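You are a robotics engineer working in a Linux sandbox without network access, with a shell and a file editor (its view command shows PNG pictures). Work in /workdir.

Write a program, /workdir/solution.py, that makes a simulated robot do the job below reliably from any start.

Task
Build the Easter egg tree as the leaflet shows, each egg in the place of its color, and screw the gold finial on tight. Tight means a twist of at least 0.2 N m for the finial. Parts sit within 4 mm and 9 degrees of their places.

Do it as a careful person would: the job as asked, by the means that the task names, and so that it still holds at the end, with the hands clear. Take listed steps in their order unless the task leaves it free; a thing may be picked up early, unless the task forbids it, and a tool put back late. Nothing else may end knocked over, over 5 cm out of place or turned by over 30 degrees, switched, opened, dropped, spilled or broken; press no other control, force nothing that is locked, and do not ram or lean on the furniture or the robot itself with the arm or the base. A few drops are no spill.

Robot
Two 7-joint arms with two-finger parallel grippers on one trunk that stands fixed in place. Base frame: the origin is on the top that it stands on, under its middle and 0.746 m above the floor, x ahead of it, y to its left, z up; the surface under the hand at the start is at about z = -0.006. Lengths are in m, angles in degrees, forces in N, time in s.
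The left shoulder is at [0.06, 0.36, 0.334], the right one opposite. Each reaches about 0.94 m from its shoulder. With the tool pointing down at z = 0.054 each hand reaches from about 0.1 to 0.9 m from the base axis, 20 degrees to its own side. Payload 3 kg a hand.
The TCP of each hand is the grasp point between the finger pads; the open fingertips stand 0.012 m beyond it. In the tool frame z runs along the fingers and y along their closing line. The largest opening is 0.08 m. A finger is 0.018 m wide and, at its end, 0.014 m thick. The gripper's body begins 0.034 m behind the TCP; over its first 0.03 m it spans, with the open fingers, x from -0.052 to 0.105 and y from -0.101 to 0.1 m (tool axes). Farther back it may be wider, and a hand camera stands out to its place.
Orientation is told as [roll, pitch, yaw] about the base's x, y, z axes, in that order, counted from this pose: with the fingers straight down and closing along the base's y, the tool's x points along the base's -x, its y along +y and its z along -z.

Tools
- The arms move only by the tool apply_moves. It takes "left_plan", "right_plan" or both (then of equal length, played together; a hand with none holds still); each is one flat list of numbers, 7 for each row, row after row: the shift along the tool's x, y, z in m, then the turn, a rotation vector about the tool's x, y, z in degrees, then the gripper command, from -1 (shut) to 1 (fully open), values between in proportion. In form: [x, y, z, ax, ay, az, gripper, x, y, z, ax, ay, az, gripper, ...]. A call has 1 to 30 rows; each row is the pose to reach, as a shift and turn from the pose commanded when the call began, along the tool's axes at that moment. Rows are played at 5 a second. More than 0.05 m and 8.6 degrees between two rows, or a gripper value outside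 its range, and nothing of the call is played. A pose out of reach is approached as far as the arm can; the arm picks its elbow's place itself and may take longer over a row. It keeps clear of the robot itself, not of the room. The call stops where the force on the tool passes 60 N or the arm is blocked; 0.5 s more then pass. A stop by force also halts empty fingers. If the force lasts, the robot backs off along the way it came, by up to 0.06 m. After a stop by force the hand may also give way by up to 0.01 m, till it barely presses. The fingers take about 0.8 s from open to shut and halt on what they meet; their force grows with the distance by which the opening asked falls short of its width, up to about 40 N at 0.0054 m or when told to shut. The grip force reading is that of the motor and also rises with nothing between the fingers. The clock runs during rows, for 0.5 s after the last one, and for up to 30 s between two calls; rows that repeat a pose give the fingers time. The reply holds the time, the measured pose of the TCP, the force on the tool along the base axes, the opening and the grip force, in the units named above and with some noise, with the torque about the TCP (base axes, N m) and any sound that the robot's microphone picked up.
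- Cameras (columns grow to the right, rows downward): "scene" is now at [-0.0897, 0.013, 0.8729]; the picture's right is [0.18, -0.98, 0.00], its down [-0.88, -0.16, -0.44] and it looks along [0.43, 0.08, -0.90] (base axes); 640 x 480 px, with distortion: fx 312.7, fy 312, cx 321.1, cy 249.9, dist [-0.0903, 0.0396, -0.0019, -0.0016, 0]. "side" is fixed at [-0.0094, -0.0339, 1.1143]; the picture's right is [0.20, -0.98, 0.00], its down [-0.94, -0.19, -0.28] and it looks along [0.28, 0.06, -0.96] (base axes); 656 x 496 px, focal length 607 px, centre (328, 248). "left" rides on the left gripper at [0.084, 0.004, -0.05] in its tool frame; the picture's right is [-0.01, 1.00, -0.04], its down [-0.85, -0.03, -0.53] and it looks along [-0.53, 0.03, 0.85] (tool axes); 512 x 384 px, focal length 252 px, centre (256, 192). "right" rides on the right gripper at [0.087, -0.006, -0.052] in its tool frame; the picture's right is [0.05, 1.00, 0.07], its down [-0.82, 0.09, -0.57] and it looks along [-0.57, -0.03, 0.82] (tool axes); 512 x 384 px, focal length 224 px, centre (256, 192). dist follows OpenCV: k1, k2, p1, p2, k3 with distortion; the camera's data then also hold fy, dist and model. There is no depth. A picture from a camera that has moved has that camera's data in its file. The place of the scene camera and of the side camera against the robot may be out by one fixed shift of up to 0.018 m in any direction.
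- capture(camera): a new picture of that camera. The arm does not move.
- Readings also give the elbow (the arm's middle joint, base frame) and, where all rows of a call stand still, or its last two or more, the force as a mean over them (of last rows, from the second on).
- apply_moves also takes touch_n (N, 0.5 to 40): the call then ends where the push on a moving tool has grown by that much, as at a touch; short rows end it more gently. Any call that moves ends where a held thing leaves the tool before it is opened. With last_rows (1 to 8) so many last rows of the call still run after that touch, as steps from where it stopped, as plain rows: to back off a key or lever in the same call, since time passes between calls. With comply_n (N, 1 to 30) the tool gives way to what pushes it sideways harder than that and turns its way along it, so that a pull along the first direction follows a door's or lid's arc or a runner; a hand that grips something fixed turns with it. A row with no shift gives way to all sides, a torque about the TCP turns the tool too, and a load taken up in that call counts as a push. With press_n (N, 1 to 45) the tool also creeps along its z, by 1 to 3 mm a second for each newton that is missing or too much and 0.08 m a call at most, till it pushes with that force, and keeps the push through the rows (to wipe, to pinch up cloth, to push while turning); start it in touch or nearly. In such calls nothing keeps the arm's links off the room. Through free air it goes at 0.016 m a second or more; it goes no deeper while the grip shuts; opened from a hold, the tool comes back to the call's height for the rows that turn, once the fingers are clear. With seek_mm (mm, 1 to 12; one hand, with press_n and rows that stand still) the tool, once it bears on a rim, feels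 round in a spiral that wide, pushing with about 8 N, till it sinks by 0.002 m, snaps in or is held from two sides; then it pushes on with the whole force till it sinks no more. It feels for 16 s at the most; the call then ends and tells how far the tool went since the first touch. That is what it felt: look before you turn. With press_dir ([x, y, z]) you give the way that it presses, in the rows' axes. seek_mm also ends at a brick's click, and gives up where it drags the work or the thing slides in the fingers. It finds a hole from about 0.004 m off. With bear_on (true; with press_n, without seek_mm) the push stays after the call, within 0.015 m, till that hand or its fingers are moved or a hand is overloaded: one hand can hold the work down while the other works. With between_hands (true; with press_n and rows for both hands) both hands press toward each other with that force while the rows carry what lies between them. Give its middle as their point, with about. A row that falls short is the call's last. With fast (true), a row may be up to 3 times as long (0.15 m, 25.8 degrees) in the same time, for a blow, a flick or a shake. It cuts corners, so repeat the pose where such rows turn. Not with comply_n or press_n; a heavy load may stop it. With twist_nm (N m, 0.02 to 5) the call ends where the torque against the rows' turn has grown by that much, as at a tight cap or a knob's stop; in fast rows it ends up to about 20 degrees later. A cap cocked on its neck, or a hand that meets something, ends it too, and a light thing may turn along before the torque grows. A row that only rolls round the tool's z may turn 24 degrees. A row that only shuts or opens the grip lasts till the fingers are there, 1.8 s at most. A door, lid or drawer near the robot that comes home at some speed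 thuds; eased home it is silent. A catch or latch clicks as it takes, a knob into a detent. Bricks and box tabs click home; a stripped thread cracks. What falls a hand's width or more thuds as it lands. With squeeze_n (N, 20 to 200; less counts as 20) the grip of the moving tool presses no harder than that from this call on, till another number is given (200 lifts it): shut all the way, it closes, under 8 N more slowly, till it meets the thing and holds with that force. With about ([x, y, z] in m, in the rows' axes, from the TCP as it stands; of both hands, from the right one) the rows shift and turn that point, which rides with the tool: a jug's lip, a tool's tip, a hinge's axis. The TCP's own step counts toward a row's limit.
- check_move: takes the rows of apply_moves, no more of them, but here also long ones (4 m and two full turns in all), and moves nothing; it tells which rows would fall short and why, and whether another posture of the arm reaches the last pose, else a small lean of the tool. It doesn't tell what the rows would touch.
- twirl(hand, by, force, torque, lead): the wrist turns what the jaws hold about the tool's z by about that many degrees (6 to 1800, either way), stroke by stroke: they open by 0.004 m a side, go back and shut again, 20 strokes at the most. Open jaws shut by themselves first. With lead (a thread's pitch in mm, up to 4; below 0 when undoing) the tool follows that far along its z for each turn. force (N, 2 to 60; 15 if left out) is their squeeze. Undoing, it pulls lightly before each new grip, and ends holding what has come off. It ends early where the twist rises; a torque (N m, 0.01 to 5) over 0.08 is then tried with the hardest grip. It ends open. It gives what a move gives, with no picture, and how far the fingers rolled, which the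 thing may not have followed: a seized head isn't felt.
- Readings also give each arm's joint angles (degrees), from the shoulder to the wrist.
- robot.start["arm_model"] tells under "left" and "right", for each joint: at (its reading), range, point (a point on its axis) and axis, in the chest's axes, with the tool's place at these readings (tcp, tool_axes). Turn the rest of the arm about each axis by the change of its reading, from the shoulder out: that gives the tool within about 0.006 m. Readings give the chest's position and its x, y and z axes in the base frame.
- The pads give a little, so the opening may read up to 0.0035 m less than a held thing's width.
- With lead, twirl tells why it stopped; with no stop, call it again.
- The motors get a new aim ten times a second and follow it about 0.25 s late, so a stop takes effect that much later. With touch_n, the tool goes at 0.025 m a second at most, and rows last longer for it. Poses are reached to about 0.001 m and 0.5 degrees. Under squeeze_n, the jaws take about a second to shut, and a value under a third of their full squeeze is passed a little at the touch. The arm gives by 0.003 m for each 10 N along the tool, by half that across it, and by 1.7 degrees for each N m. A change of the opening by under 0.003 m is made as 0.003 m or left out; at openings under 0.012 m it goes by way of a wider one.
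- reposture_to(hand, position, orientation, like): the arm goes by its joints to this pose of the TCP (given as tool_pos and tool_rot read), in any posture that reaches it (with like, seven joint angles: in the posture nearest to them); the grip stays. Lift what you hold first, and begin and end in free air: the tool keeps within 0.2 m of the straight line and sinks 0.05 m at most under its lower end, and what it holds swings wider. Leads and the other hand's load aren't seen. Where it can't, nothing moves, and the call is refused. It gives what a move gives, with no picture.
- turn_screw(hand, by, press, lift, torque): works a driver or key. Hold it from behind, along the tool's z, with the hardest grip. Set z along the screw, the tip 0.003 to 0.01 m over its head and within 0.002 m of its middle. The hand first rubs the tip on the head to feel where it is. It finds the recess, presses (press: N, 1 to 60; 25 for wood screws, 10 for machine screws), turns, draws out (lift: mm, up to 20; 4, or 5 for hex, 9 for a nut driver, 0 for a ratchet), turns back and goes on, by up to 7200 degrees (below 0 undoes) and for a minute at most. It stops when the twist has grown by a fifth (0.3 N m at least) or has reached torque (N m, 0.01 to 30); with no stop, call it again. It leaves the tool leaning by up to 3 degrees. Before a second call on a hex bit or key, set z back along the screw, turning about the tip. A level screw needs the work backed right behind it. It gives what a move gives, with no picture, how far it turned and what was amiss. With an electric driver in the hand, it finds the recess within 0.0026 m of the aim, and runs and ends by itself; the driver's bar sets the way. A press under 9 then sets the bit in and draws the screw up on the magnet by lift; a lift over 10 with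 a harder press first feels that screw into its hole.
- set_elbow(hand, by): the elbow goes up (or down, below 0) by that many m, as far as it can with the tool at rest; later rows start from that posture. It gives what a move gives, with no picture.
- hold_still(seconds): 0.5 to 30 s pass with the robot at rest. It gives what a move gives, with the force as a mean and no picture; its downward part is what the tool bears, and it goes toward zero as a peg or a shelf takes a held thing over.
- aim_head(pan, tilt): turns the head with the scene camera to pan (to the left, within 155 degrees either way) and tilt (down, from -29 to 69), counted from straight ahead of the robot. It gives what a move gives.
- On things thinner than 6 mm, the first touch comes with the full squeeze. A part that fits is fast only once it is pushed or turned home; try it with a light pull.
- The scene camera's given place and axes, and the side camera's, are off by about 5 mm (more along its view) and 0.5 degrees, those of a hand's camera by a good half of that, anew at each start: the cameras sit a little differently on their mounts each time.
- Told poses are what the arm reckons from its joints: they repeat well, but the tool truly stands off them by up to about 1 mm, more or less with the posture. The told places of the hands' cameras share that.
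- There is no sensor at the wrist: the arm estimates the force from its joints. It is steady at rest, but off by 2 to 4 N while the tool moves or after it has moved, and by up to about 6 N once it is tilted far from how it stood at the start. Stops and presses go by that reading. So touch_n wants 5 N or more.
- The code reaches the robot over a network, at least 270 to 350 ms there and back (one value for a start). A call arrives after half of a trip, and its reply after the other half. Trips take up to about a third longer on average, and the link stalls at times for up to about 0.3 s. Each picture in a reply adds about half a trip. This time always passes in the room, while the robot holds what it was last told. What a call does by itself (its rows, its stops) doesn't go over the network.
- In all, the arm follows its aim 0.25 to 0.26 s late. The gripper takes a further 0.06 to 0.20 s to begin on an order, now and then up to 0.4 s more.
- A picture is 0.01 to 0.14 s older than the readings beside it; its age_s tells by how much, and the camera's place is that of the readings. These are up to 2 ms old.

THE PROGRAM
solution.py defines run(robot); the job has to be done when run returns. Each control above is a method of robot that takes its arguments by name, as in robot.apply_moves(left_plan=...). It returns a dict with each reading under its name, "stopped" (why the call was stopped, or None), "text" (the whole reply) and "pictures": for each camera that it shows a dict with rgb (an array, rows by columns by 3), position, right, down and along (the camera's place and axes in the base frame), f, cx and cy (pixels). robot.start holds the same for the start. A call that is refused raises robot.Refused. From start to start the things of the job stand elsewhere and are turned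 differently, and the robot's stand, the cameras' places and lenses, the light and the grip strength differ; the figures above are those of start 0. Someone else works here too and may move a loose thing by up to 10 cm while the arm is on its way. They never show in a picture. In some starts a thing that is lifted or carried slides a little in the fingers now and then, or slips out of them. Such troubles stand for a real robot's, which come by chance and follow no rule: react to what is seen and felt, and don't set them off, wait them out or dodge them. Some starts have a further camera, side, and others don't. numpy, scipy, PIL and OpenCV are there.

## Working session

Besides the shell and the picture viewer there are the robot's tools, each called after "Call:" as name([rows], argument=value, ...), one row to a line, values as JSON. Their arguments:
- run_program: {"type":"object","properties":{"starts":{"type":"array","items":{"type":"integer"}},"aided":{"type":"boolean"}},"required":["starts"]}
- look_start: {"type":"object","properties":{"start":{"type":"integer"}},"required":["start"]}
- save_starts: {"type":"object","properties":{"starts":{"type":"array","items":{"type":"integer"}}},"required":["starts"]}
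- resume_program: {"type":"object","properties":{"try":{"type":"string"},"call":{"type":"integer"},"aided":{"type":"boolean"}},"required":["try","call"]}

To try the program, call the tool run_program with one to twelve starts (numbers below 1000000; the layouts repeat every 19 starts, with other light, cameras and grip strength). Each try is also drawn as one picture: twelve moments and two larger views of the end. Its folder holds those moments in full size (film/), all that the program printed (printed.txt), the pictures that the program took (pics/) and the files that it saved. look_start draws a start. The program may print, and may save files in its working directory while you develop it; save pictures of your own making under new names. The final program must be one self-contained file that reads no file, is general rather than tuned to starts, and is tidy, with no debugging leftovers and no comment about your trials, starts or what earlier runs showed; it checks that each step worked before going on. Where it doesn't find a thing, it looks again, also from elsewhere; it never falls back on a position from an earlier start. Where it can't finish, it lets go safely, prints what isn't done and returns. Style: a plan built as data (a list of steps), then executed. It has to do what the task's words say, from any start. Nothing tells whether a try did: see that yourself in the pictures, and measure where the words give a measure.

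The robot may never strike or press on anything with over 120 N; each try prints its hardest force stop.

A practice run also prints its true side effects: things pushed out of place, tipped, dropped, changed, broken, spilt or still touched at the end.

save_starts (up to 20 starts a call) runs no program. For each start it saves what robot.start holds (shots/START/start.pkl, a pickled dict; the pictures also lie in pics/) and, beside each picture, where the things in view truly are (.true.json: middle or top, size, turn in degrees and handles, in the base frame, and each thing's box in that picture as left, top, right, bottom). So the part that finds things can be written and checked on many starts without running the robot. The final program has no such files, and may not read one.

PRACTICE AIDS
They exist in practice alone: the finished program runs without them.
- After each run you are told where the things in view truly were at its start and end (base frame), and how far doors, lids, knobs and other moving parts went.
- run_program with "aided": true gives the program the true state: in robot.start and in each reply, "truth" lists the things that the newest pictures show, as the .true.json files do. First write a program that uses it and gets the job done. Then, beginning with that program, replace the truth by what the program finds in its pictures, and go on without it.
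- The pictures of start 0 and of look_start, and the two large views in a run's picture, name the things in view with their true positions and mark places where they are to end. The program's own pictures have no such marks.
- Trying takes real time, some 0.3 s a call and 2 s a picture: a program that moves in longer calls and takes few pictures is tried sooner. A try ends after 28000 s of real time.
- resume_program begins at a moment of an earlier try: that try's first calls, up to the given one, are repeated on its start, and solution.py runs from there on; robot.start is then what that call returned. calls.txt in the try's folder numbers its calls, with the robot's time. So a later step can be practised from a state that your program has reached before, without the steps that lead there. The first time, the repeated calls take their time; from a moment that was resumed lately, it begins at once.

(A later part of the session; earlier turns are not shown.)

Call:
run_program(starts=[57,58,59,60,62,63], aided=true)

```text
start 57: the program ran to its end; ended at 1184 s after 728 calls; force stops 0; side effects: none; picture: runs/039_start57/film.png
truly, at the start (base frame, m): longest branch middle [0.361, 0.333, 0.024], turned 86.0 degrees; spacer bead middle [0.472, -0.049, 0.016], turned -168.0 degrees; pink peg egg middle [0.499, 0.13, 0.024], turned 79.0 degrees; blue peg egg middle [0.437, -0.224, 0.024], turned -119.0 degrees; long branch middle [0.488, 0.333, 0.024], turned 80.0 degrees; spacer bead middle [0.218, 0.259, 0.016], turned -115.0 degrees; yellow peg egg middle [0.269, 0.018, 0.024], turned 102.0 degrees; green peg egg middle [0.446, -0.298, 0.024], turned 145.0 degrees; short branch middle [0.275, 0.324, 0.024], turned 80.0 degrees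; spacer bead middle [0.17, 0.17, 0.008], turned 75.0 degrees; blue peg egg middle [0.36, -0.131, 0.024], turned -44.0 degrees; pink peg egg middle [0.572, -0.316, 0.009], turned 97.0 degrees; shortest branch middle [0.421, 0.334, 0.024], turned 102.0 degrees; spacer bead middle [0.144, -0.044, 0.008], turned 6.0 degrees; green peg egg middle [0.522, -0.203, 0.024], turned -56.0 degrees; yellow peg egg middle [0.348, -0.3, 0.024], turned -141.0 degrees
truly, at the end (base frame, m): longest branch middle [0.4, 0.082, 0.06], turned 91.0 degrees; spacer bead middle [0.4, 0.082, 0.074], turned -90.0 degrees; pink peg egg middle [0.397, 0.208, 0.082], turned -12.0 degrees; blue peg egg middle [0.403, -0.043, 0.082], turned 76.0 degrees; long branch middle [0.4, 0.082, 0.098], turned 1.0 degrees; spacer bead middle [0.4, 0.082, 0.188], turned -42.0 degrees; yellow peg egg middle [0.456, 0.082, 0.196], turned -63.0 degrees; green peg egg middle [0.504, 0.084, 0.12], turned 40.0 degrees; short branch middle [0.4, 0.082, 0.136], turned 89.0 degrees; spacer bead middle [0.4, 0.082, 0.15], turned 102.0 degrees; blue peg egg middle [0.402, 0.158, 0.158], turned -180.0 degrees; pink peg egg middle [0.398, 0.006, 0.158], turned -168.0 degrees; shortest branch middle [0.4, 0.082, 0.174], turned 180.0 degrees; spacer bead middle [0.4, 0.082, 0.112], turned 50.0 degrees; green peg egg middle [0.344, 0.083, 0.196], turned -173.0 degrees; yellow peg egg middle [0.296, 0.079, 0.12], turned -10.0 degrees
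The finial takes 0.49 N m after 5.3 turns.
The tree is built and its finial is tight.
wall 1624 robot 1484 calls 728 rss 447

start 58: the program ran to its end; ended at 1116 s after 664 calls; force stops 0; side effects: none; picture: runs/039_start58/film.png
truly, at the start (base frame, m): longest branch middle [0.417, 0.273, 0.02], turned 79.0 degrees; spacer bead middle [0.23, -0.021, 0.012], turned -44.0 degrees; pink peg egg middle [0.399, -0.274, 0.02], turned 70.0 degrees; blue peg egg middle [0.349, -0.149, 0.02], turned -6.0 degrees; long branch middle [0.536, 0.258, 0.02], turned 84.0 degrees; spacer bead middle [0.277, 0.33, 0.012], turned 0.0 degrees; yellow peg egg middle [0.317, -0.196, 0.02], turned 153.0 degrees; green peg egg middle [0.585, -0.254, 0.006], turned -86.0 degrees; short branch middle [0.344, 0.281, 0.02], turned 87.0 degrees; spacer bead middle [0.221, 0.176, 0.005], turned 105.0 degrees; blue peg egg middle [0.508, -0.384, 0.012], turned -27.0 degrees; pink peg egg middle [0.448, -0.362, 0.012], turned -31.0 degrees; shortest branch middle [0.471, 0.261, 0.02], turned 82.0 degrees; spacer bead middle [0.485, -0.068, 0.012], turned -145.0 degrees; green peg egg middle [0.382, -0.21, 0.02], turned 105.0 degrees; yellow peg egg middle [0.272, 0.232, 0.02], turned 168.0 degrees
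truly, at the end (base frame, m): longest branch middle [0.421, 0.045, 0.053], turned 84.0 degrees; spacer bead middle [0.421, 0.045, 0.066], turned -148.0 degrees; pink peg egg middle [0.434, 0.162, 0.073], turned -64.0 degrees; blue peg egg middle [0.43, 0.115, 0.144], turned 99.0 degrees; long branch middle [0.421, 0.045, 0.088], turned -7.0 degrees; spacer bead middle [0.421, 0.045, 0.136], turned -66.0 degrees; yellow peg egg middle [0.473, 0.037, 0.179], turned 63.0 degrees; green peg egg middle [0.369, 0.052, 0.179], turned -141.0 degrees; short branch middle [0.421, 0.045, 0.123], turned 82.0 degrees; spacer bead middle [0.421, 0.044, 0.101], turned 132.0 degrees; blue peg egg middle [0.408, -0.071, 0.073], turned -132.0 degrees; pink peg egg middle [0.412, -0.026, 0.144], turned -151.0 degrees; shortest branch middle [0.421, 0.045, 0.159], turned 172.0 degrees; spacer bead middle [0.421, 0.045, 0.172], turned 91.0 degrees; green peg egg middle [0.517, 0.033, 0.109], turned -150.0 degrees; yellow peg egg middle [0.326, 0.057, 0.109], turned 47.0 degrees
The finial takes 0.43 N m after 4.5 turns.
The tree is built and its finial is tight.
wall 1519 robot 1378 calls 664 rss 362

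start 59: the program ran to its end; ended at 1220 s after 738 calls; force stops 0; side effects: none; picture: runs/039_start59/film.png
truly, at the start (base frame, m): longest branch middle [0.344, 0.278, 0.028], turned 89.0 degrees; spacer bead middle [0.169, 0.05, 0.013], turned -135.0 degrees; pink peg egg middle [0.348, -0.322, 0.028], turned 0.0 degrees; blue peg egg middle [0.206, 0.274, 0.028], turned 28.0 degrees; long branch middle [0.445, 0.265, 0.028], turned -93.0 degrees; spacer bead middle [0.098, -0.032, 0.013], turned 113.0 degrees; yellow peg egg middle [0.397, -0.209, 0.028], turned 44.0 degrees; green peg egg middle [0.325, -0.183, 0.028], turned -86.0 degrees; short branch middle [0.28, 0.286, 0.028], turned 90.0 degrees; spacer bead middle [0.482, -0.092, 0.021], turned -141.0 degrees; blue peg egg middle [0.35, -0.117, 0.028], turned -147.0 degrees; pink peg egg middle [0.548, -0.213, 0.014], turned 45.0 degrees; shortest branch middle [0.394, 0.267, 0.028], turned 93.0 degrees; spacer bead middle [0.38, -0.284, 0.021], turned -35.0 degrees; green peg egg middle [0.232, -0.175, 0.028], turned -148.0 degrees; yellow peg egg middle [0.445, -0.369, 0.02], turned -143.0 degrees
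truly, at the end (base frame, m): longest branch middle [0.376, 0.048, 0.062], turned 91.0 degrees; spacer bead middle [0.376, 0.048, 0.147], turned -106.0 degrees; pink peg egg middle [0.375, 0.168, 0.083], turned 122.0 degrees; blue peg egg middle [0.377, -0.07, 0.083], turned 13.0 degrees; long branch middle [0.376, 0.048, 0.098], turned 1.0 degrees; spacer bead middle [0.375, 0.048, 0.183], turned 142.0 degrees; yellow peg egg middle [0.279, 0.048, 0.119], turned -105.0 degrees; green peg egg middle [0.323, 0.048, 0.19], turned -160.0 degrees; short branch middle [0.375, 0.048, 0.134], turned 90.0 degrees; spacer bead middle [0.375, 0.048, 0.075], turned 152.0 degrees; blue peg egg middle [0.376, 0.12, 0.155], turned 124.0 degrees; pink peg egg middle [0.376, -0.024, 0.155], turned -74.0 degrees; shortest branch middle [0.375, 0.048, 0.17], turned 0.0 degrees; spacer bead middle [0.376, 0.048, 0.111], turned -50.0 degrees; green peg egg middle [0.474, 0.05, 0.119], turned 73.0 degrees; yellow peg egg middle [0.429, 0.048, 0.19], turned -158.0 degrees
The finial takes 0.59 N m after 6.0 turns.
The tree is built and its finial is tight.
wall 1997 robot 1846 calls 737 rss 356

start 60: the program ran to its end; ended at 1161 s after 713 calls; force stops 0; side effects: none; picture: runs/039_start60/film.png
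truly, at the start (base frame, m): longest branch middle [0.429, 0.289, 0.027], turned 75.0 degrees; spacer bead middle [0.421, -0.205, 0.019], turned 145.0 degrees; pink peg egg middle [0.504, -0.196, 0.027], turned -92.0 degrees; blue peg egg middle [0.349, -0.159, 0.027], turned 17.0 degrees; long branch middle [0.545, 0.292, 0.027], turned 83.0 degrees; spacer bead middle [0.489, -0.339, 0.019], turned -13.0 degrees; yellow peg egg middle [0.381, -0.056, 0.027], turned 126.0 degrees; green peg egg middle [0.253, -0.121, 0.027], turned -148.0 degrees; short branch middle [0.358, 0.289, 0.027], turned 73.0 degrees; spacer bead middle [0.211, 0.069, 0.011], turned 167.0 degrees; blue peg egg middle [0.474, -0.12, 0.027], turned -49.0 degrees; pink peg egg middle [0.454, -0.238, 0.027], turned -154.0 degrees; shortest branch middle [0.491, 0.279, 0.027], turned -97.0 degrees; spacer bead middle [0.23, -0.002, 0.019], turned 69.0 degrees; green peg egg middle [0.336, -0.326, 0.027], turned -170.0 degrees; yellow peg egg middle [0.262, 0.233, 0.027], turned 87.0 degrees
truly, at the end (base frame, m): longest branch middle [0.426, 0.047, 0.063], turned 83.0 degrees; spacer bead middle [0.425, 0.047, 0.189], turned -38.0 degrees; pink peg egg middle [0.414, -0.027, 0.159], turned -47.0 degrees; blue peg egg middle [0.412, -0.076, 0.084], turned -88.0 degrees; long branch middle [0.426, 0.047, 0.1], turned -8.0 degrees; spacer bead middle [0.426, 0.047, 0.114], turned -88.0 degrees; yellow peg egg middle [0.325, 0.062, 0.122], turned 155.0 degrees; green peg egg middle [0.528, 0.034, 0.122], turned -148.0 degrees; short branch middle [0.426, 0.047, 0.138], turned 81.0 degrees; spacer bead middle [0.426, 0.047, 0.151], turned -15.0 degrees; blue peg egg middle [0.438, 0.122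, 0.159], turned 56.0 degrees; pink peg egg middle [0.441, 0.172, 0.084], turned 72.0 degrees; shortest branch middle [0.425, 0.047, 0.175], turned -9.0 degrees; spacer bead middle [0.426, 0.047, 0.076], turned -49.0 degrees; green peg egg middle [0.371, 0.056, 0.197], turned -110.0 degrees; yellow peg egg middle [0.48, 0.038, 0.197], turned 72.0 degrees
The finial takes 0.57 N m after 4.8 turns.
The tree is built and its finial is tight.
wall 1614 robot 1415 calls 713 rss 411

start 62: the program ran to its end; ended at 527 s after 302 calls; force stops 0; side effects: none; picture: runs/039_start62/film.png
truly, at the start (base frame, m): longest branch middle [0.315, 0.296, 0.024], turned 96.0 degrees; spacer bead middle [0.143, 0.107, 0.009], turned 116.0 degrees; pink peg egg middle [0.489, -0.319, 0.016], turned 13.0 degrees; blue peg egg middle [0.553, -0.302, 0.016], turned -48.0 degrees; long branch middle [0.429, 0.318, 0.024], turned 93.0 degrees; spacer bead middle [0.372, -0.245, 0.016], turned -97.0 degrees; yellow peg egg middle [0.371, -0.158, 0.024], turned -66.0 degrees; green peg egg middle [0.549, -0.149, 0.01], turned 109.0 degrees; short branch middle [0.265, 0.302, 0.024], turned 93.0 degrees; spacer bead middle [0.19, -0.09, 0.01], turned -160.0 degrees; blue peg egg middle [0.479, -0.006, 0.024], turned 126.0 degrees; pink peg egg middle [0.212, 0.206, 0.024], turned 140.0 degrees; shortest branch middle [0.371, 0.303, 0.024], turned 107.0 degrees; spacer bead middle [0.49, 0.05, 0.016], turned -150.0 degrees; green peg egg middle [0.17, 0.288, 0.024], turned 34.0 degrees; yellow peg egg middle [0.457, -0.181, 0.024], turned 23.0 degrees
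truly, at the end (base frame, m): longest branch middle [0.373, 0.073, 0.057], turned 96.0 degrees; spacer bead middle [0.143, 0.107, 0.009], turned 116.0 degrees; pink peg egg middle [0.489, -0.319, 0.016], turned 13.0 degrees; blue peg egg middle [0.553, -0.302, 0.016], turned -48.0 degrees; long branch middle [0.373, 0.073, 0.092], turned -173.0 degrees; spacer bead middle [0.372, -0.245, 0.016], turned -97.0 degrees; yellow peg egg middle [0.371, -0.158, 0.024], turned -66.0 degrees; green peg egg middle [0.549, -0.149, 0.01], turned 109.0 degrees; short branch middle [0.265, 0.302, 0.024], turned 93.0 degrees; spacer bead middle [0.373, 0.073, 0.105], turned 138.0 degrees; blue peg egg middle [0.479, -0.006, 0.024], turned 126.0 degrees; pink peg egg middle [0.212, 0.206, 0.024], turned 140.0 degrees; shortest branch middle [0.371, 0.303, 0.024], turned 107.0 degrees; spacer bead middle [0.373, 0.073, 0.07], turned 105.0 degrees; green peg egg middle [0.294, -0.289, 0.024], turned 49.0 degrees; yellow peg egg middle [0.457, -0.181, 0.024], turned 23.0 degrees
To thread on the short branch: the short branch is not where it was.
To thread on the short branch: the short branch is not where it was.
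To thread on the short branch: the short branch is not where it was.
To thread on the short branch: the short branch is not where it was.
Not done: thread on the short branch; thread a bead on the short branch; thread on the shortest branch; thread a bead on the shortest branch; screw the finial on tight; set the blue egg on the longest branch; set the pink egg on the longest branch; set the green egg on the long branch; set the yellow egg on the long branch; set the pink egg on the short branch; set the blue egg on the short branch; set the yellow egg on the shortest branch; set the green egg on the shortest branch; look the tree over
wall 466 robot 382 calls 302 rss 406

start 63: the program ran to its end; ended at 1325 s after 746 calls; force stops 0; side effects: none; picture: runs/039_start63/film.png
truly, at the start (base frame, m): longest branch middle [0.327, 0.301, 0.027], turned 98.0 degrees; spacer bead middle [0.491, -0.166, 0.019], turned -145.0 degrees; pink peg egg middle [0.437, -0.236, 0.027], turned -34.0 degrees; blue peg egg middle [0.348, -0.359, 0.013], turned 174.0 degrees; long branch middle [0.431, 0.317, 0.027], turned 94.0 degrees; spacer bead middle [0.198, 0.197, 0.019], turned -60.0 degrees; yellow peg egg middle [0.525, -0.035, 0.016], turned 38.0 degrees; green peg egg middle [0.553, -0.258, 0.013], turned -93.0 degrees; short branch middle [0.248, 0.294, 0.027], turned 86.0 degrees; spacer bead middle [0.523, -0.3, 0.019], turned 35.0 degrees; blue peg egg middle [0.315, -0.071, 0.027], turned 175.0 degrees; pink peg egg middle [0.205, 0.29, 0.027], turned 96.0 degrees; shortest branch middle [0.377, 0.292, 0.027], turned 93.0 degrees; spacer bead middle [0.205, -0.143, 0.019], turned 161.0 degrees; green peg egg middle [0.293,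 -0.154, 0.027], turned 21.0 degrees; yellow peg egg middle [0.35, -0.141, 0.027], turned 173.0 degrees
truly, at the end (base frame, m): longest branch middle [0.373, 0.071, 0.061], turned 95.0 degrees; spacer bead middle [0.373, 0.071, 0.109], turned -147.0 degrees; pink peg egg middle [0.364, 0.189, 0.081], turned -64.0 degrees; blue peg egg middle [0.368, 0.142, 0.152], turned -176.0 degrees; long branch middle [0.373, 0.071, 0.096], turned 4.0 degrees; spacer bead middle [0.373, 0.071, 0.18], turned 153.0 degrees; yellow peg egg middle [0.426, 0.073, 0.188], turned 94.0 degrees; green peg egg middle [0.321, 0.069, 0.188], turned -101.0 degrees; short branch middle [0.373, 0.071, 0.132], turned 94.0 degrees; spacer bead middle [0.373, 0.071, 0.074], turned 159.0 degrees; blue peg egg middle [0.383, -0.047, 0.081], turned -50.0 degrees; pink peg egg middle [0.378, -0.001, 0.152], turned -39.0 degrees; shortest branch middle [0.373, 0.071, 0.167], turned 3.0 degrees; spacer bead middle [0.373, 0.071, 0.145], turned 179.0 degrees; green peg egg middle [0.47, 0.078, 0.117], turned -174.0 degrees; yellow peg egg middle [0.277, 0.064, 0.117], turned -171.0 degrees
The finial takes 0.55 N m after 6.5 turns.
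The tree is built and its finial is tight.
wall 2029 robot 1805 calls 746 rss 365
```

```bash
cd /workdir && ls runs/039_start62 && cat dev/lg.sh && grep -n "not where" runs/039_start62/log.txt | head; wc -l runs/039_start62/log.txt
```

```text
calls.txt
film
film.png
log.txt
pics
printed.txt
shots.pkl
solution.py
state_114.pkl
state_141.pkl
state_167.pkl
state_195.pkl
state_222.pkl
state_64.pkl
#!/bin/sh
# usage: lg.sh run from_call to_call  (all lines between)
awk -v a=$2 -v b=$3 '/^[0-9]+ /{n=$1} n>=a && n<=b' runs/$1*/log.txt | sed 's/, /,/g' | cut -c1-${4:-200}
399:PRINT To thread on the short branch: the short branch is not where it was.
441:PRINT To thread on the short branch: the short branch is not where it was.
483:PRINT To thread on the short branch: the short branch is not where it was.
525:PRINT To thread on the short branch: the short branch is not where it was.
538 runs/039_start62/log.txt
```

```bash
cd /workdir && cat src/p7_hands.py
```

```text
# ---------------------------------------------------------------- choosing how to take and to put

@dataclass(eq=False)
class Goal:
    """Where a thing is to be let go, and from how far above it comes down."""
    pose: Pose
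    rise: float
    on_tree: bool = False
    rigid: bool = False  # whether a round thing has to keep its turn about its own axis
    costs: dict = field(default_factory=dict)

    def seats(self, shape, hold):
        """The tool's poses that bring a held shape here."""
        if shape.kind == "branch":
            return [self.pose @ Pose(turn(EZ, yaw)) @ hold.inv for yaw in (0, 180)]
        if self.rigid:
            return [self.pose @ hold.inv]
        yaws = range(0, 360, 15) if self.pose.z[2] > 0.9 else heading(self.pose.z) + np.array([0, 180])
        leans = (0,) if self.on_tree or angle_between(hold.z, -EZ) < 25 else (0, 8, 16)
        return [self.tool(shape, hold, tool_axes(yaw), lean) for yaw in yaws for lean in leans]

    def tool(self, shape, hold, near, lean=20):
        """The tool's pose, turned least from the axes near, that brings a held shape here. On the ground it rights itself from a lean."""
        if shape.kind == "branch" or self.rigid:
            return min(self.seats(shape, hold), key=Pose(near).angle_to)
        R = swing(near @ hold.z, self.pose.z) @ near
        if self.on_tree:
            return Pose(R, self.pose.p - R @ hold.p)
        R = Pose(R).toward(Pose(near), lean / max(Pose(R).angle_to(Pose(near)), lean, 1)).R
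        return Pose(R, self.pose.p + (shape.depth_below(R @ hold.R) - shape.depth_below(self.pose.R)) * EZ - R @ hold.p)


@dataclass
class Way:
    """Poses for the tool to go through, the last being where the fingers shut or open."""
    arm: Arm
    path: list
    opening: float
    width: float
    onward: list = field(default_factory=list)
    posture: np.ndarray = None


def grips(shape, pose, anyhow):
    """(cost, tool pose, width between the fingers) for each way of gripping a shape; anyhow adds those unfit for mounting it."""
    if shape.kind == "branch":
        radius, bar, pad = shape.peg[0], shape.radius * 1.13, shape.radius * 1.75
        spots = [(out / 0.08, out, bar) for out in np.arange(0.026, radius - 0.02, 0.007)] + [(3 if anyhow else 9, radius, pad)]
        up = turn(EX, 0 if pose.z[2] > 0 else 180)
        leans = [(cost, tool_axes(180, tilt)) for cost, tilt in ((0.4, 0), (0.1, -10), (0.1, -20), (1.2, -30), (1, -40))]
        leans += [(0.5, tool_axes(0, tilt)) for tilt in (40, 50, 60) if anyhow]
        return [(cost + more + lift / 8, pose @ Pose(up @ turn(EZ, end)) @ Pose(axes, (out, 0, lift * MM)), width)
                for cost, out, width in spots for end in (0, 180) for more, axes in leans for lift in (2, 5, 8, 10)]
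    width, waist = 2 * shape.radius, pose(shape.waist * EZ)
    if pose.z[2] > 0.95:
        found = [(lift / 6, Pose(tool_axes(yaw, tilt), waist + lift * MM * EZ), width)
                 for yaw in range(0, 360, 15) for tilt in range(-30, 61, 10) for lift in (2, 5.5)]
    else:
        found = [((lift + along) / 8, Pose(tool_axes(heading(pose.z) + yaw, tilt), waist + (lift * EZ + along * pose.z) * MM), width)
                 for yaw in (0, 180) for tilt in range(-35, 61, 5) for lift in (1.5, 3.5, 5.5) for along in (0, 5)]
    return found + (skew_grips(shape, pose) if anyhow else [])


def skew_grips(shape, pose):
    """Grips of a round shape from any side, for where there is little room."""
    skin, found = pose(shape.skin), []
    for skew, roll in itertools.product(range(0, 180, 15), (0, -12, 12)):
        frame = turn(EZ, heading(pose.z) + skew) @ turn(EX, roll)
        across = skin @ frame[:, 1]
        middle = np.mean([skin[np.abs(across - end) < 1.5 * MM].mean(0) for end in (across.min(), across.max())], axis=0)
        askew = min(1, 2 * abs(frame[:, 1] @ pose.z))
        for flip, tilt in itertools.product((0, 180), range(-30, 71, 10)):
            R = frame @ tool_axes(flip, tilt)
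            for lift, back in (0.5, 0), (3, 0), (5.5, 0), (2, 6.5):
                cost = abs(roll) / 6 + (1 + 2 * askew) * (1 + lift / 8 + back / 4)
                found.append((cost, Pose(R, middle + (lift * EZ - back * R[:, 2]) * MM), round(np.ptp(across), 3)))
    return found


def crowding(gaps, least, ample):
    """The cost of clearances: none where they are ample, endless below the least."""
    return np.where(gaps < least, np.inf, 2.5 * np.maximum(0, 1 - gaps / ample) ** 2).sum(-1)


class Planner:
    LEAST, AMPLE = np.array([3, 0]) * MM, np.array([22, 8]) * MM  # round the hand's body and round the fingers
    HARD = 8  # the cost from which a way counts as cramped

    def __init__(self, bench, arms, reserved=NO_BALLS):
        self.bench, self.arms, self.reserved = bench, arms, reserved

    def best_way(self, thing, options, paths, sequel=None):
        """The cheapest Way among (cost, arm, last pose, width) options.

        paths gives the (cost, path, onward poses, load) that lead to a last pose, and sequel the cost of what comes after.
        """
        around = self.bench.obstacles([thing], ground=False) + Obstacles(balls=[self.reserved])
        ground, sifted = self.bench.ground(), []
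        spare = 0 if thing.state == "held" else 0.8 * MM
        least = self.LEAST + spare
        for arm, width in {(option[1], option[3]): None for option in options}:
            costs, poses = zip(*[(cost, pose) for cost, whose, pose, wide in options if whose is arm and wide == width])
            R, p = stacked(poses)
            costs = costs + arm.misgivings(R, p)
            under_body = arm.hand.body_gap(R, p, ground) - MM
            for extra, opening in (0, width + 14 * MM), (0.7, width + 6.5 * MM):
                high = np.nonzero(np.minimum(under_body, arm.hand.finger_gap(R, p, ground, opening)) > 0.5 * MM + spare)[0]
                if len(high):
                    tight = crowding(arm.hand_gaps(R[high], p[high], around, opening)[:, :2], least, self.AMPLE)
                    sifted += [(costs[k] + extra + more, arm, poses[k], opening, width) for k, more in zip(high, tight)]

        def look_ahead(arm, last, _, width):
            return sequel(arm, last, width) if sequel else 0, None

        def judge(arm, last, opening, width):
            for cost, path, onward, load in paths(arm, last):
                gaps = arm.hand_gaps(*stacked(densify(path + onward, 0.012)), around, opening, load)
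                if (gaps[:, :2] >= least).all() and gaps[:, 2].min() >= min(gaps[-1, 2], 0) - MM:
                    found = arm.posture_for(path + onward, around + ground)
                    there = arm.hand_gaps(*stacked([last]), around, opening)[0]
                    cost += np.subtract(*crowding(np.array([gaps.min(0), there])[:, :2], least, self.AMPLE))
                    return found and (cost + found[0], Way(arm, path, opening, width, onward, found[1]))
            return None

        return cheapest(sifted, look_ahead, judge)

    def to_take(self, thing, goal=None, pose=None, arms=None):
        """(cost, Way) for taking a thing so that it can be put at the goal, or None."""
        pose = pose or thing.pose

        def paths(arm, grip):
            load = placed(grip.inv @ pose, thing.shape.balls) if thing.state != "built" else NO_BALLS
            for cost, lift, away in (0, 14, -grip.z), (0.2, 14, EZ), (1, 2, unit(-grip.z * (1, 1, 0.02))):
                lifted = grip.shifted(lift * MM * EZ)
                yield cost, [lifted.shifted(0.055 * away), lifted, grip], [], load

        def cost_to_put(arm, grip, width, exact=False):
            hold = grip.inv @ pose
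            along = hold.inv.p[0 if thing.kind == "branch" else 2]
            key = arm.side, round(abs(along) / 0.004), *np.round(20 * (hold.R.ravel() if goal.rigid else hold.z))
            if exact or key not in goal.costs:
                goal.costs[key] = (self.to_put(arm, thing, hold, width, goal) or (np.inf,))[0]
            return goal.costs[key]

        ways = grips(thing.shape, pose, anyhow=not (goal and goal.on_tree))
        if goal and not goal.rigid:
            ways = [way for way in ways if abs(way[1].y @ pose.z) < 0.24]
        options = [(cost + 0.3 * arm.parked, arm, grip, width) for arm in arms or self.arms for cost, grip, width in ways]
        while True:
            found = self.best_way(thing, options, paths, goal and cost_to_put)
            if not (found and goal) or np.isfinite(cost_to_put(found[1].arm, found[1].path[-1], found[1].width, exact=True)):
                return found

    def to_put(self, arm, thing, hold, width, goal):
        """(cost, Way) for putting a held thing at the goal, or None."""
        def paths(arm, seat):
            above = seat.shifted(goal.rise * EZ)
            for cost, away in (0, -seat.z), (0.5, EZ):
                looks = [above.shifted(0.05 * away + aside * seat.y) for aside in ((0.022, -0.018) if goal.on_tree else (0,))]
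                yield cost, [*looks, above, seat], [seat.shifted(0.06 * away)], NO_BALLS

        options = []
        for seat in goal.seats(thing.shape, hold):
            tilt = np.degrees(np.arctan2(seat.x[2], -seat.z[2]))
            liked, allowed = {"egg": (30, 75), "bead": (0, 36), "finial": (0, 3), "branch": (-15, 40)}[thing.kind]
            if not goal.on_tree or abs(tilt - liked) < allowed:
                lean = angle_between(seat.R @ hold.z, goal.pose.z)
                options.append((abs(tilt - liked) / 25 if goal.on_tree else abs(tilt) / 60 + lean / 10, arm, seat, width))
        return self.best_way(thing, options, paths)

    def free_spots(self, thing, count=8):
        """Places on the mat or the table with room round them, the best first."""
        bench = self.bench
        points = lattice(bench.mat, (-0.28, -0.44), (0.15, 0.44), 0.015).reshape(-1, 3)
        points[:, 2] = bench.floor(points)
        around = bench.obstacles([thing], ground=False) + Obstacles(balls=[swollen(fixed_parts(self.arms), 0.08)])
        flat = np.ptp(bench.floor(points[:, None] + 0.03 * circle(8)), axis=1) == 0
        points = points[flat & (around.gap(points + 0.008 * EZ) > 0.022) & (length(points - bench.stand.pose.p) > 0.2)]
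        cost = (length(points - thing.pose.p) + 2 * np.abs(points[:, 1]) + 40 * (bench.mat.p[2] - points[:, 2])
                - 30 * np.minimum(around.gap(points + 0.05 * EZ), 0.08))
        points, chosen = points[np.argsort(cost)], []
        while len(points) and len(chosen) < count:
            chosen.append(points[0])
            points = points[length(points - points[0]) > 0.07]
        return chosen

    def to_set_aside(self, thing, goal=None):
        """A Way to take a thing and a Goal on free ground, from where it is easier to bring to the goal; or None."""
        def standing_up():
            for spot in spots:
                standing = resting(thing.shape, spot, np.eye(3))
                if self.to_take(thing, goal, standing.pose) and (found := self.to_take(thing, standing)):
                    yield *found, standing

        def as_it_lies():
            for spot, yaw in itertools.product(spots[:4], range(0, 360, 60)):
                lying = resting(thing.shape, spot, turn(EZ, yaw) @ thing.pose.R, rigid=True)
                later = self.to_take(thing, resting(thing.shape, spot, np.eye(3)), lying.pose)
                if later and later[0] < self.HARD and (found := self.to_take(thing, lying)):
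                    yield found[0] + 2, found[1], lying

        spots = self.free_spots(thing)
        choices = list(itertools.islice(standing_up(), 1))
        if not thing.upright and not (choices and choices[0][0] < self.HARD):
            choices += itertools.islice(as_it_lies(), 1)
        return min(choices, key=lambda choice: choice[0])[1:] if choices else None


def resting(shape, spot, R, rigid=False):
    return Goal(Pose(R, spot + shape.depth_below(R) * EZ), 14 * MM, rigid=rigid)


# ---------------------------------------------------------------- taking and putting

class Handler:
    """Moves one thing at a time, and knows how to get the hand clear at any moment."""

    SQUEEZE = {"branch": 40, "bead": 30, "egg": 30, "finial": 30}
    NUDGES = np.vstack([np.zeros((2, 3)), 1.3 * MM * circle(5), 2.4 * MM * circle(7)])

    def __init__(self, eyes, planner):
        self.eyes, self.finder, self.planner = eyes, eyes.finder, planner
        self.arm = self.way = self.thing = self.hold = self.width = self.lay = None
        self.way_out = []

    def follow(self, arm, thing, path):
        """Looks at the thing that is to be taken, and carries the path over to where it is seen."""
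        before, picture = thing.pose, self.eyes.capture(arm)
        self.finder.check_neighbours(thing, picture)
        if not self.finder.look_again(thing, picture) or length(thing.pose.p - before.p) > 7 * MM:
            raise Trouble(f"the {thing.name} is not where it was")
        if self.eyes.bench.having("lost"):
            raise Trouble("something nearby is not where it was")
        axis = 0 if thing.kind == "branch" else 2
        yaw = heading(thing.pose.R[:, axis]) - heading(before.R[:, axis]) if abs(before.R[2, axis]) < 0.9 else 0
        return [pose.turned_about(before.p, turn(EZ, yaw)).shifted(thing.pose.p - before.p) for pose in path]

    def take(self, thing, way):
        self.arm = arm = way.arm
        self.way = way
        arm.open_to(way.opening)
        arm.travel(way.posture)
        path = self.follow(arm, thing, way.path)
        for k in 1, 2:
            self.way_out = path[:k][::-1]
            if arm.feel(path[k], touch=8) and length(arm.tool.p - path[2].p) > 2 * MM:
                thing.state = "lost"
                raise Trouble(f"the hand met something on its way to the {thing.name}")
        path = self.follow(arm, thing, path)
        arm.trim(path[2])
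        arm.shut(self.SQUEEZE[thing.kind])
        if not -5 * MM < arm.width - way.width < 2.5 * MM:
            thing.state = "lost"
            arm.open_to(way.opening)
            raise Trouble(f"the fingers did not close on the {thing.name}")
        hold = arm.tool.inv @ thing.pose
        if hold.angle_to(squared(thing.shape, hold)) < 11:
            hold = squared(thing.shape, hold)
        self.thing, self.width, self.lay, thing.state = thing, way.width, thing.pose, "held"
        self.set_hold(hold)
        self.withdraw()

    def set_hold(self, hold):
        self.hold, self.arm.load = hold, placed(hold, self.thing.shape.balls)

    def withdraw(self):
        poses, self.way_out = self.way_out, []
        if poses:
            self.arm.move(*poses, step=0.014)

    def look_past_load(self):
        """A picture, after measuring in it how the held thing sits now."""
        arm, thing = self.arm, self.thing
        picture = self.eyes.capture(arm)
        thing.pose = arm.tool @ self.hold
        if not self.finder.in_hand(thing, picture, arm.tool):
            print(f"The {thing.name} is hard to make out in the hand.")
        self.set_hold(arm.tool.inv @ thing.pose)
        return picture

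    def approach(self, goal, sight):
        """Brings the held thing near the goal, which sight corrects from the pictures. Gives the Way and the true seat."""
        arm, thing = self.arm, self.thing
        for _ in range(4):
            found = self.planner.to_put(arm, thing, self.hold, self.width, goal)
            if not found:
                break
            self.way = way = found[1]
            arm.travel(way.posture)
            pictures = []
            for k, pose in enumerate(way.path[:-2]):
                if k:
                    arm.move(pose)
                pictures.append(self.look_past_load())
            if sight:
                goal.pose = sight(pictures)
            seat = goal.tool(thing.shape, self.hold, way.path[-1].R)
            if seat.angle_to(way.path[-1]) < 4 and length(seat.p - way.path[-1].p) < 4 * MM:
                return way, seat
        raise Trouble(f"the {thing.name} cannot be put down as it sits in the hand")

    def lower(self, goal, sight=None, slack=3 * MM, tries=1):
        """Lowers the held thing till it bears, at most slack above the goal. Gives the Way."""
        arm = self.arm
        for nudge in self.NUDGES[:tries]:
            way, seat = self.approach(goal, sight)
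            above = seat.shifted(nudge + goal.rise * EZ)
            self.way_out = [above, way.path[-3]]
            arm.move(above.shifted(5 * MM * EZ), above, step=0.014)
            arm.trim(above)
            heights = [goal.rise - 18 * MM, 0] if self.thing.kind == "branch" and goal.on_tree else [0]
            if all(self.sinks(goal, seat, height, slack) for height in heights):
                return way
            self.withdraw()
        raise Trouble(f"the {self.thing.name} does not go down to its place")

    def sinks(self, goal, seat, height, slack):
        """Feels down to a height over the seat; tells whether the hand got there and the thing went along."""
        arm, thing, before = self.arm, self.thing, self.hold
        depth = arm.tool.p[2] - seat.p[2] - height + 2 * MM
        arm.feel(arm.aim.shifted(-depth * EZ), touch=8 if thing.kind == "branch" else 6, step=0.005 if goal.rise > 0.03 else 0.002)
        thing.pose = arm.tool @ before
        if arm.tool.p[2] - seat.p[2] - height > slack:
            return False
        if goal.on_tree:
            self.look_past_load()
        return (arm.tool.R @ (self.hold.p - before.p))[2] < slack + MM and angle_between(self.hold.z, before.z) < 12

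    def let_go(self, way, state):
        arm, thing = self.arm, self.thing
        self.thing, self.way, thing.state, arm.load = None, None, state, NO_BALLS
        self.way_out = [arm.aim.shifted(way.onward[0].p - way.path[-1].p)]
        arm.open_to(way.opening)
        self.withdraw()

    def put_down(self, goal):
        """Sets the held thing on the ground, and sees how it has come to rest."""
        thing = self.thing
        self.let_go(self.lower(goal, slack=6 * MM), "lost")
        picture = self.eyes.capture(self.arm)
        found = self.finder.recognise(thing.shape, goal.pose(thing.shape.waist * EZ), [picture], thing.colour) \
            if thing.kind != "branch" else self.finder.fit(thing, [picture], leeway(3, 3))
        if found.support > 0.5:
            thing.pose, thing.state = found.pose, "loose"
        self.eyes.search()

    def set_aside(self, thing, goal=None):
        """Moves a thing to where it is easier to take, or else one of the things that hem it in."""
        near = [other for other in self.eyes.bench.having("loose")
                if other is not thing and other.kind != "branch" and length(other.pose.p - thing.pose.p) < 0.12 + thing.shape.reach]
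        for moved in [thing, *sorted(near, key=lambda other: length(other.pose.p - thing.pose.p))]:
            found = self.planner.to_take(moved) and self.planner.to_set_aside(moved, goal if moved is thing else None)
            if found:
                self.take(moved, found[0])
                return self.put_down(found[1])
        raise Trouble(f"the {thing.name} is out of the hands' reach")

    def fetch(self, things, goal):
        """Takes whichever of these things is easiest to bring to the goal, moving it first if need be."""
        for _ in range(6):
            loose = [thing for thing in things if thing.state == "loose"]
            ways = [(*found, thing) for thing in loose if (found := self.planner.to_take(thing, goal))]
            if ways:
                _, way, thing = min(ways, key=lambda entry: entry[0])
                return self.take(thing, way)
            if not loose:
                raise Trouble("the part for it is not to be found")
            self.set_aside(min(loose, key=lambda thing: (self.planner.to_take(thing) or (99,))[0] - 2 * thing.upright), goal)
        raise Trouble("the part does not come to stand so that it can be taken")

    def blame(self):
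        """Notes the way on which the trouble arose, so that another one is preferred next time."""
        if self.way:
            self.way.arm.failures.append(self.way.path[-1])
        self.way = None

    def get_clear(self):
        """Backs the hand out from wherever it is, and sets down what it still holds."""
        thing = self.thing
        try:
            self.withdraw()
            if thing and len(self.arm.load):
                self.put_down(self.nearest_rest())
        finally:
            if self.thing and not len(self.arm.load):
                self.thing, thing.state, thing.pose = None, "lost", self.arm.tool @ self.hold

    def nearest_rest(self):
        """A Goal on free ground for the held thing: standing, or else as it lay, or else as it hangs under the hand."""
        thing, bench, spots = self.thing, self.eyes.bench, self.planner.free_spots(self.thing, 14)
        options = [(rank / 3, resting(thing.shape, spot, np.eye(3))) for rank, spot in enumerate(spots)]
        options += [(cost + rank / 3, resting(thing.shape, spot, turn(EZ, yaw) @ R, rigid=True))
                    for cost, R in ((3, self.lay.R), (12, DOWN @ self.hold.R))
                    for rank, spot in enumerate(spots) for yaw in range(0, 360, 45)]

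        def judge(goal):
            balls = placed(goal.pose, thing.shape.balls)
            room, under = (obstacles.gap(balls[:, :3]) - balls[:, 3] for obstacles in (bench.obstacles(ground=False), bench.ground()))
            if room.min() < 3 * MM or under.min() < -3 * MM:
                return None
            found = self.planner.to_put(self.arm, thing, self.hold, self.width, goal)
            return found and (found[0], goal)

        best = cheapest(options, judge, near_enough=2.5)
        if not best:
            raise Trouble(f"there is no room to set the {thing.name} down")
        return best[1]

    def give_up(self):
        """Lowers what the hand still holds, just where it is, till it bears; and lets go."""
        if self.thing:
            arm, above = self.arm, self.arm.aim
            arm.feel(above.shifted((self.eyes.bench.floor(above.p) - above.p[2]) * EZ))
            self.let_go(Way(arm, [arm.aim], self.width + 14 * MM, self.width, [above]), "lost")


class Screwing:
    """Turns a finial that the hand holds on its stud, stroke by stroke."""

    LEAD = 1.25 * MM / 360
    TIGHT, HARDEST = 0.4, 0.6  # N m; well over what is asked, since the readings are rough
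    FEWEST, MOST = 2.5 * 360, 8 * 360  # degrees after which a well started thread comes tight
    PULL = 16  # degrees

    def __init__(self, arm, centre):
        self.arm, self.centre, self.height, self.width = arm, centre, arm.tool.p[2], arm.width
        self.turned = 0.0

    def grip_again(self, sense, room):
        """Shuts the fingers, after rolling them back if the wrist has less room than that."""
        arm = self.arm
        sunk = np.clip(self.turned * self.LEAD, 0, 7 * MM)
        centred = Pose(swing(arm.aim.z, -EZ) @ arm.aim.R, (*self.centre[:2], self.height - sunk))
        if length(centred.p - arm.aim.p) > 0.3 * MM or centred.angle_to(arm.aim) > 0.3:
            arm.play([centred])
        if arm.roll_room(sense) < room:
            arm.roll(self.centre, -sense * arm.roll_room(-sense))
        arm.shut(200)
        if abs(arm.width - self.width) > 3 * MM:
            raise Trouble("the finial has left the stud")

    def stroke(self, degrees, pace=20.0, **options):
        self.turned += self.arm.roll(self.centre, degrees, degrees * self.LEAD, pace, **options)

    def release(self):
        """Opens the fingers, and gives the twist that they bore."""
        bearing = self.arm.twist()
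        self.arm.open_to(self.width + 12 * MM)
        return bearing - self.arm.twist()

    def pull(self):
        """A short slow stroke, no harder than is good for the thread. Gives its twist, read at rest; the fingers end open."""
        idle = self.arm.twist()
        for share in 0.5, 0.25, 0.25:
            if self.arm.twist() - idle < self.HARDEST:
                self.stroke(share * self.PULL, pace=4)
        return self.release()

    def tighten(self):
        """Tells whether the finial has run down its thread and come tight. It is spun for as long as it runs freely."""
        twists = [0.0]
        while len(twists) < 30 and self.turned < self.MOST:
            if len(twists) > 1:
                self.grip_again(1, self.PULL if twists[-1] > 0.15 else 120)
            if twists[-1] <= 0.15:
                self.stroke(self.arm.roll_room(1), twist_nm=0.3)
            twists.append(self.pull())
            if twists[-2] > 0.15 and twists[-1] > self.TIGHT or min(twists[-6:]) > 0.6 * self.TIGHT:
                print(f"The finial takes {twists[-1]:.2f} N m after {self.turned / 360:.1f} turns.")
                return self.turned > self.FEWEST
        return False

    def undo(self):
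        """Turns the finial off its thread again. The fingers end shut on it."""
        self.turned = min(self.turned, 6 * 360)
        while self.turned > -90:
            self.release()
            self.grip_again(-1, 120)
            self.stroke(-self.arm.roll_room(-1))
```

```bash
cd /workdir && sed -n 380,445p runs/039_start62/log.txt | sed 's/, /,/g' | cut -c1-220
```

```text
222 capture left #62
    fit bead sup 0.69 n 41 d [0.2,0.2,1.1] 2.0
  sits bead True
==== done thread a bead on the long branch 39s ERR [-1.0,-0.4,-1.0] tilt 0/0
==== STEP thread on the short branch call 222
  to_take short branch  (6.33,'right',[267.3,268.0,25.6],'tilt -30') 0.2s
223 388.3 apply r [0.4373,-0.3204,0.3341] [-0.2,0.2,5.9] F [-0.7,0.8,-0.1] 0.02 w 0.0309  
224 391.4 repos l [0.4352,0.413,0.3348] [-0.2,0.2,8.1] F [0.1,-2.0,-1.3] 0.19 w 0.0425 [-8,-30,0,148,0,62,0] 
225 394.0 repos r [0.2692,0.2407,0.2073] [0.4,-29.9,92.9] F [0.9,0.4,-0.5] 0.0 w 0.0309 [41,19,31,126,17,10,-41] 
226 395.5 repos r [0.269,0.2412,0.0873] [0.4,-30.0,92.9] F [0.2,1.0,1.3] 0.05 w 0.0309 [44,36,27,124,12,-4,-43] 
227 capture right #63
    fit shortest branch sup 0.76 n 175 d [0.9,0.5,0.2] 0.4
    fit pink egg sup 0.85 n 163 d [0.9,-0.3,1.1] 0.7
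    fit short branch sup 0.74 n 158 d [0.5,1.3,0.2] 0.1
228 399.3 apply r [0.2675,0.2694,0.0395] [0.5,-30.0,92.9] F [-0.7,-0.3,0.8] 0.14 w 0.0309  
229 400.8 apply r [0.2674,0.2694,0.0256] [0.5,-30.0,92.9] F [-0.7,0.7,0.3] 0.02 w 0.0309  
230 capture right #64
    fit shortest branch sup 0.60 n 61 d [0.4,0.4,0.3] 0.1
    fit short branch sup 0.33 n 105 d [2.2,-0.6,0.2] 1.7
PRINT To thread on the short branch: the short branch is not where it was.
231 403.1 apply r [0.2694,0.2418,0.0875] [0.4,-30.0,92.8] F [0.9,1.0,-0.3] -0.09 w 0.0309  
232 405.0 repos r [0.3174,0.1618,0.2066] [-3.2,-23.0,96.7] F [-0.6,1.0,-0.2] -0.08 w 0.0309 [38,11,26,134,19,16,-51] 
233 406.6 repos r [0.3774,-0.0035,0.2885] [-0.1,-11.5,96.4] F [0.0,0.3,-0.7] -0.14 w 0.0309 [42,-12,4,141,14,44,-60] 
234 capture right #65
235 409.8 repos r [0.3179,0.0198,0.2881] [0.0,-11.1,46.3] F [0.4,-0.4,-0.4] 0.03 w 0.0309 [45,-17,12,147,2,39,8] 
236 capture right #66
237 413.3 repos r [0.2994,0.0934,0.2879] [-0.1,-11.1,-13.7] F [0.0,-1.2,-1.1] 0.11 w 0.0309 [49,-4,16,131,-12,52,86] 
238 capture right #67
    fit stand sup 0.85 n 461 d [1.1,0.2,0.7] 0.0
    fit longest branch sup 0.88 n 437 d [0.3,0.2,0.0] 8.1
    fit longest branch sup 0.88 n 438 d [0.3,0.2,0.1] 0.1
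    fit longest branch sup 0.88 n 437 d [0.3,0.2,0.1] 7.9
    fit longest branch sup 0.88 n 438 d [0.3,0.2,0.0] 0.1
    fit long branch sup 0.75 n 420 d [0.5,-0.5,-0.0] 0.1
239 417.5 repos r [0.4363,-0.3207,0.3339] [0.0,0.0,6.2] F [0.1,0.8,0.4] -0.03 w 0.0309 [6,-30,0,148,0,62,0] 
240 419.4 repos l [0.3032,0.2832,0.1884] [0.0,22.8,-40.2] F [-0.7,-0.7,0.4] -0.09 w 0.0425 [23,-25,-1,165,-8,62,-13] 
241 capture left #68
242 421.9 repos l [0.3274,0.3662,0.1719] [0.0,38.1,40.5] F [0.6,-0.8,-5.2] 0.04 w 0.0425 [-4,-11,-9,157,17,69,18] 
243 capture left #69
    fit short branch sup 0.84 n 312 d [-0.2,0.2,0.9] 2.8
    fit short branch sup 0.82 n 309 d [-0.2,0.2,0.9] 3.3
    fit short branch sup 0.84 n 312 d [0.9,1.6,0.9] 2.9
    fit short branch sup 0.82 n 309 d [0.9,1.6,0.9] 3.4
    fit short branch sup 0.84 n 312 d [0.9,1.6,0.9] 3.1
    fit short branch sup 0.82 n 309 d [0.9,1.6,0.9] 3.5
  find_lost True 0.3s [('short branch','loose',[265.0,301.0,18.3],'ERR [0.2,-1.0,-1.0] tilt 3/0 yaw 93.1/93.0')]
  to_take short branch  (7.79,'left',[267.1,268.0,25.9],'tilt -31') 0.2s
244 424.2 apply l [0.3274,0.3658,0.172] [0.0,37.9,40.1] F [0.6,-0.9,-5.2] 0.04 w 0.0309  
245 426.6 repos l [0.3117,0.338,0.1706] [-25.2,23.0,-41.0] F [-0.2,-0.2,-3.7] 0.15 w 0.0309 [6,-14,-6,159,5,68,-38] 
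246 428.9 repos l [0.3031,0.3151,0.1719] [-31.5,1.7,-111.6] F [-0.4,-0.1,-2.6] 0.09 w 0.0309 [18,-16,-4,161,-7,66,-92] 
247 431.2 repos l [0.2972,0.2833,0.1279] [-24.8,-20.4,176.5] F [-1.0,0.5,0.8] -0.04 w 0.0309 [29,-10,-2,164,-19,55,-146] 
248 433.5 repos l [0.2707,0.2402,0.0867] [3.0,-30.8,91.4] F [-0.9,-0.1,0.5] -0.09 w 0.0309 [38,-4,2,168,-31,44,-201] 
249 capture left #70
    fit shortest branch sup 0.64 n 157 d [0.1,1.5,0.1] 0.2
    fit pink egg sup 0.79 n 174 d [0.4,0.7,0.8] 0.7
    fit short branch sup 0.72 n 160 d [0.3,2.0,-0.5] 1.6
250 437.4 apply l [0.2675,0.2698,0.0396] [2.9,-30.8,91.7] F [-1.5,-2.7,1.7] -0.21 w 0.0309  
251 438.8 apply l [0.2674,0.2702,0.0258] [3.0,-30.8,91.7] F [0.7,-0.8,0.9] -0.09 w 0.0309  
252 capture left #71
    fit shortest branch sup 0.63 n 80 d [0.4,0.9,0.0] 0.4
    fit short branch sup 0.28 n 133 d [4.3,-0.7,0.3] 0.8
PRINT To thread on the short branch: the short branch is not where it was.
253 441.2 apply l [0.2712,0.2418,0.087] [2.9,-30.8,91.7] F [-0.6,-0.9,1.8] -0.13 w 0.0309  
254 443.1 repos l [0.3032,0.2154,0.177] [-13.9,-17.5,143.2] F [-1.0,-2.6,-1.6] -0.16 w 0.0309 [37,-20,1,164,-16,55,-170] 
255 445.4 repos l [0.3362,0.1782,0.2283] [-6.2,-1.7,-150.5] F [0.2,-1.9,-0.5] 0.08 w 0.0309 [33,-26,1,161,-1,52,-116] 
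256 447.7 repos l [0.3742,0.1539,0.2958] [0.1,-12.4,-83.5] F [-0.2,0.3,-1.8] 0.08 w 0.0309 [29,-32,1,158,14,48,-63] 
```

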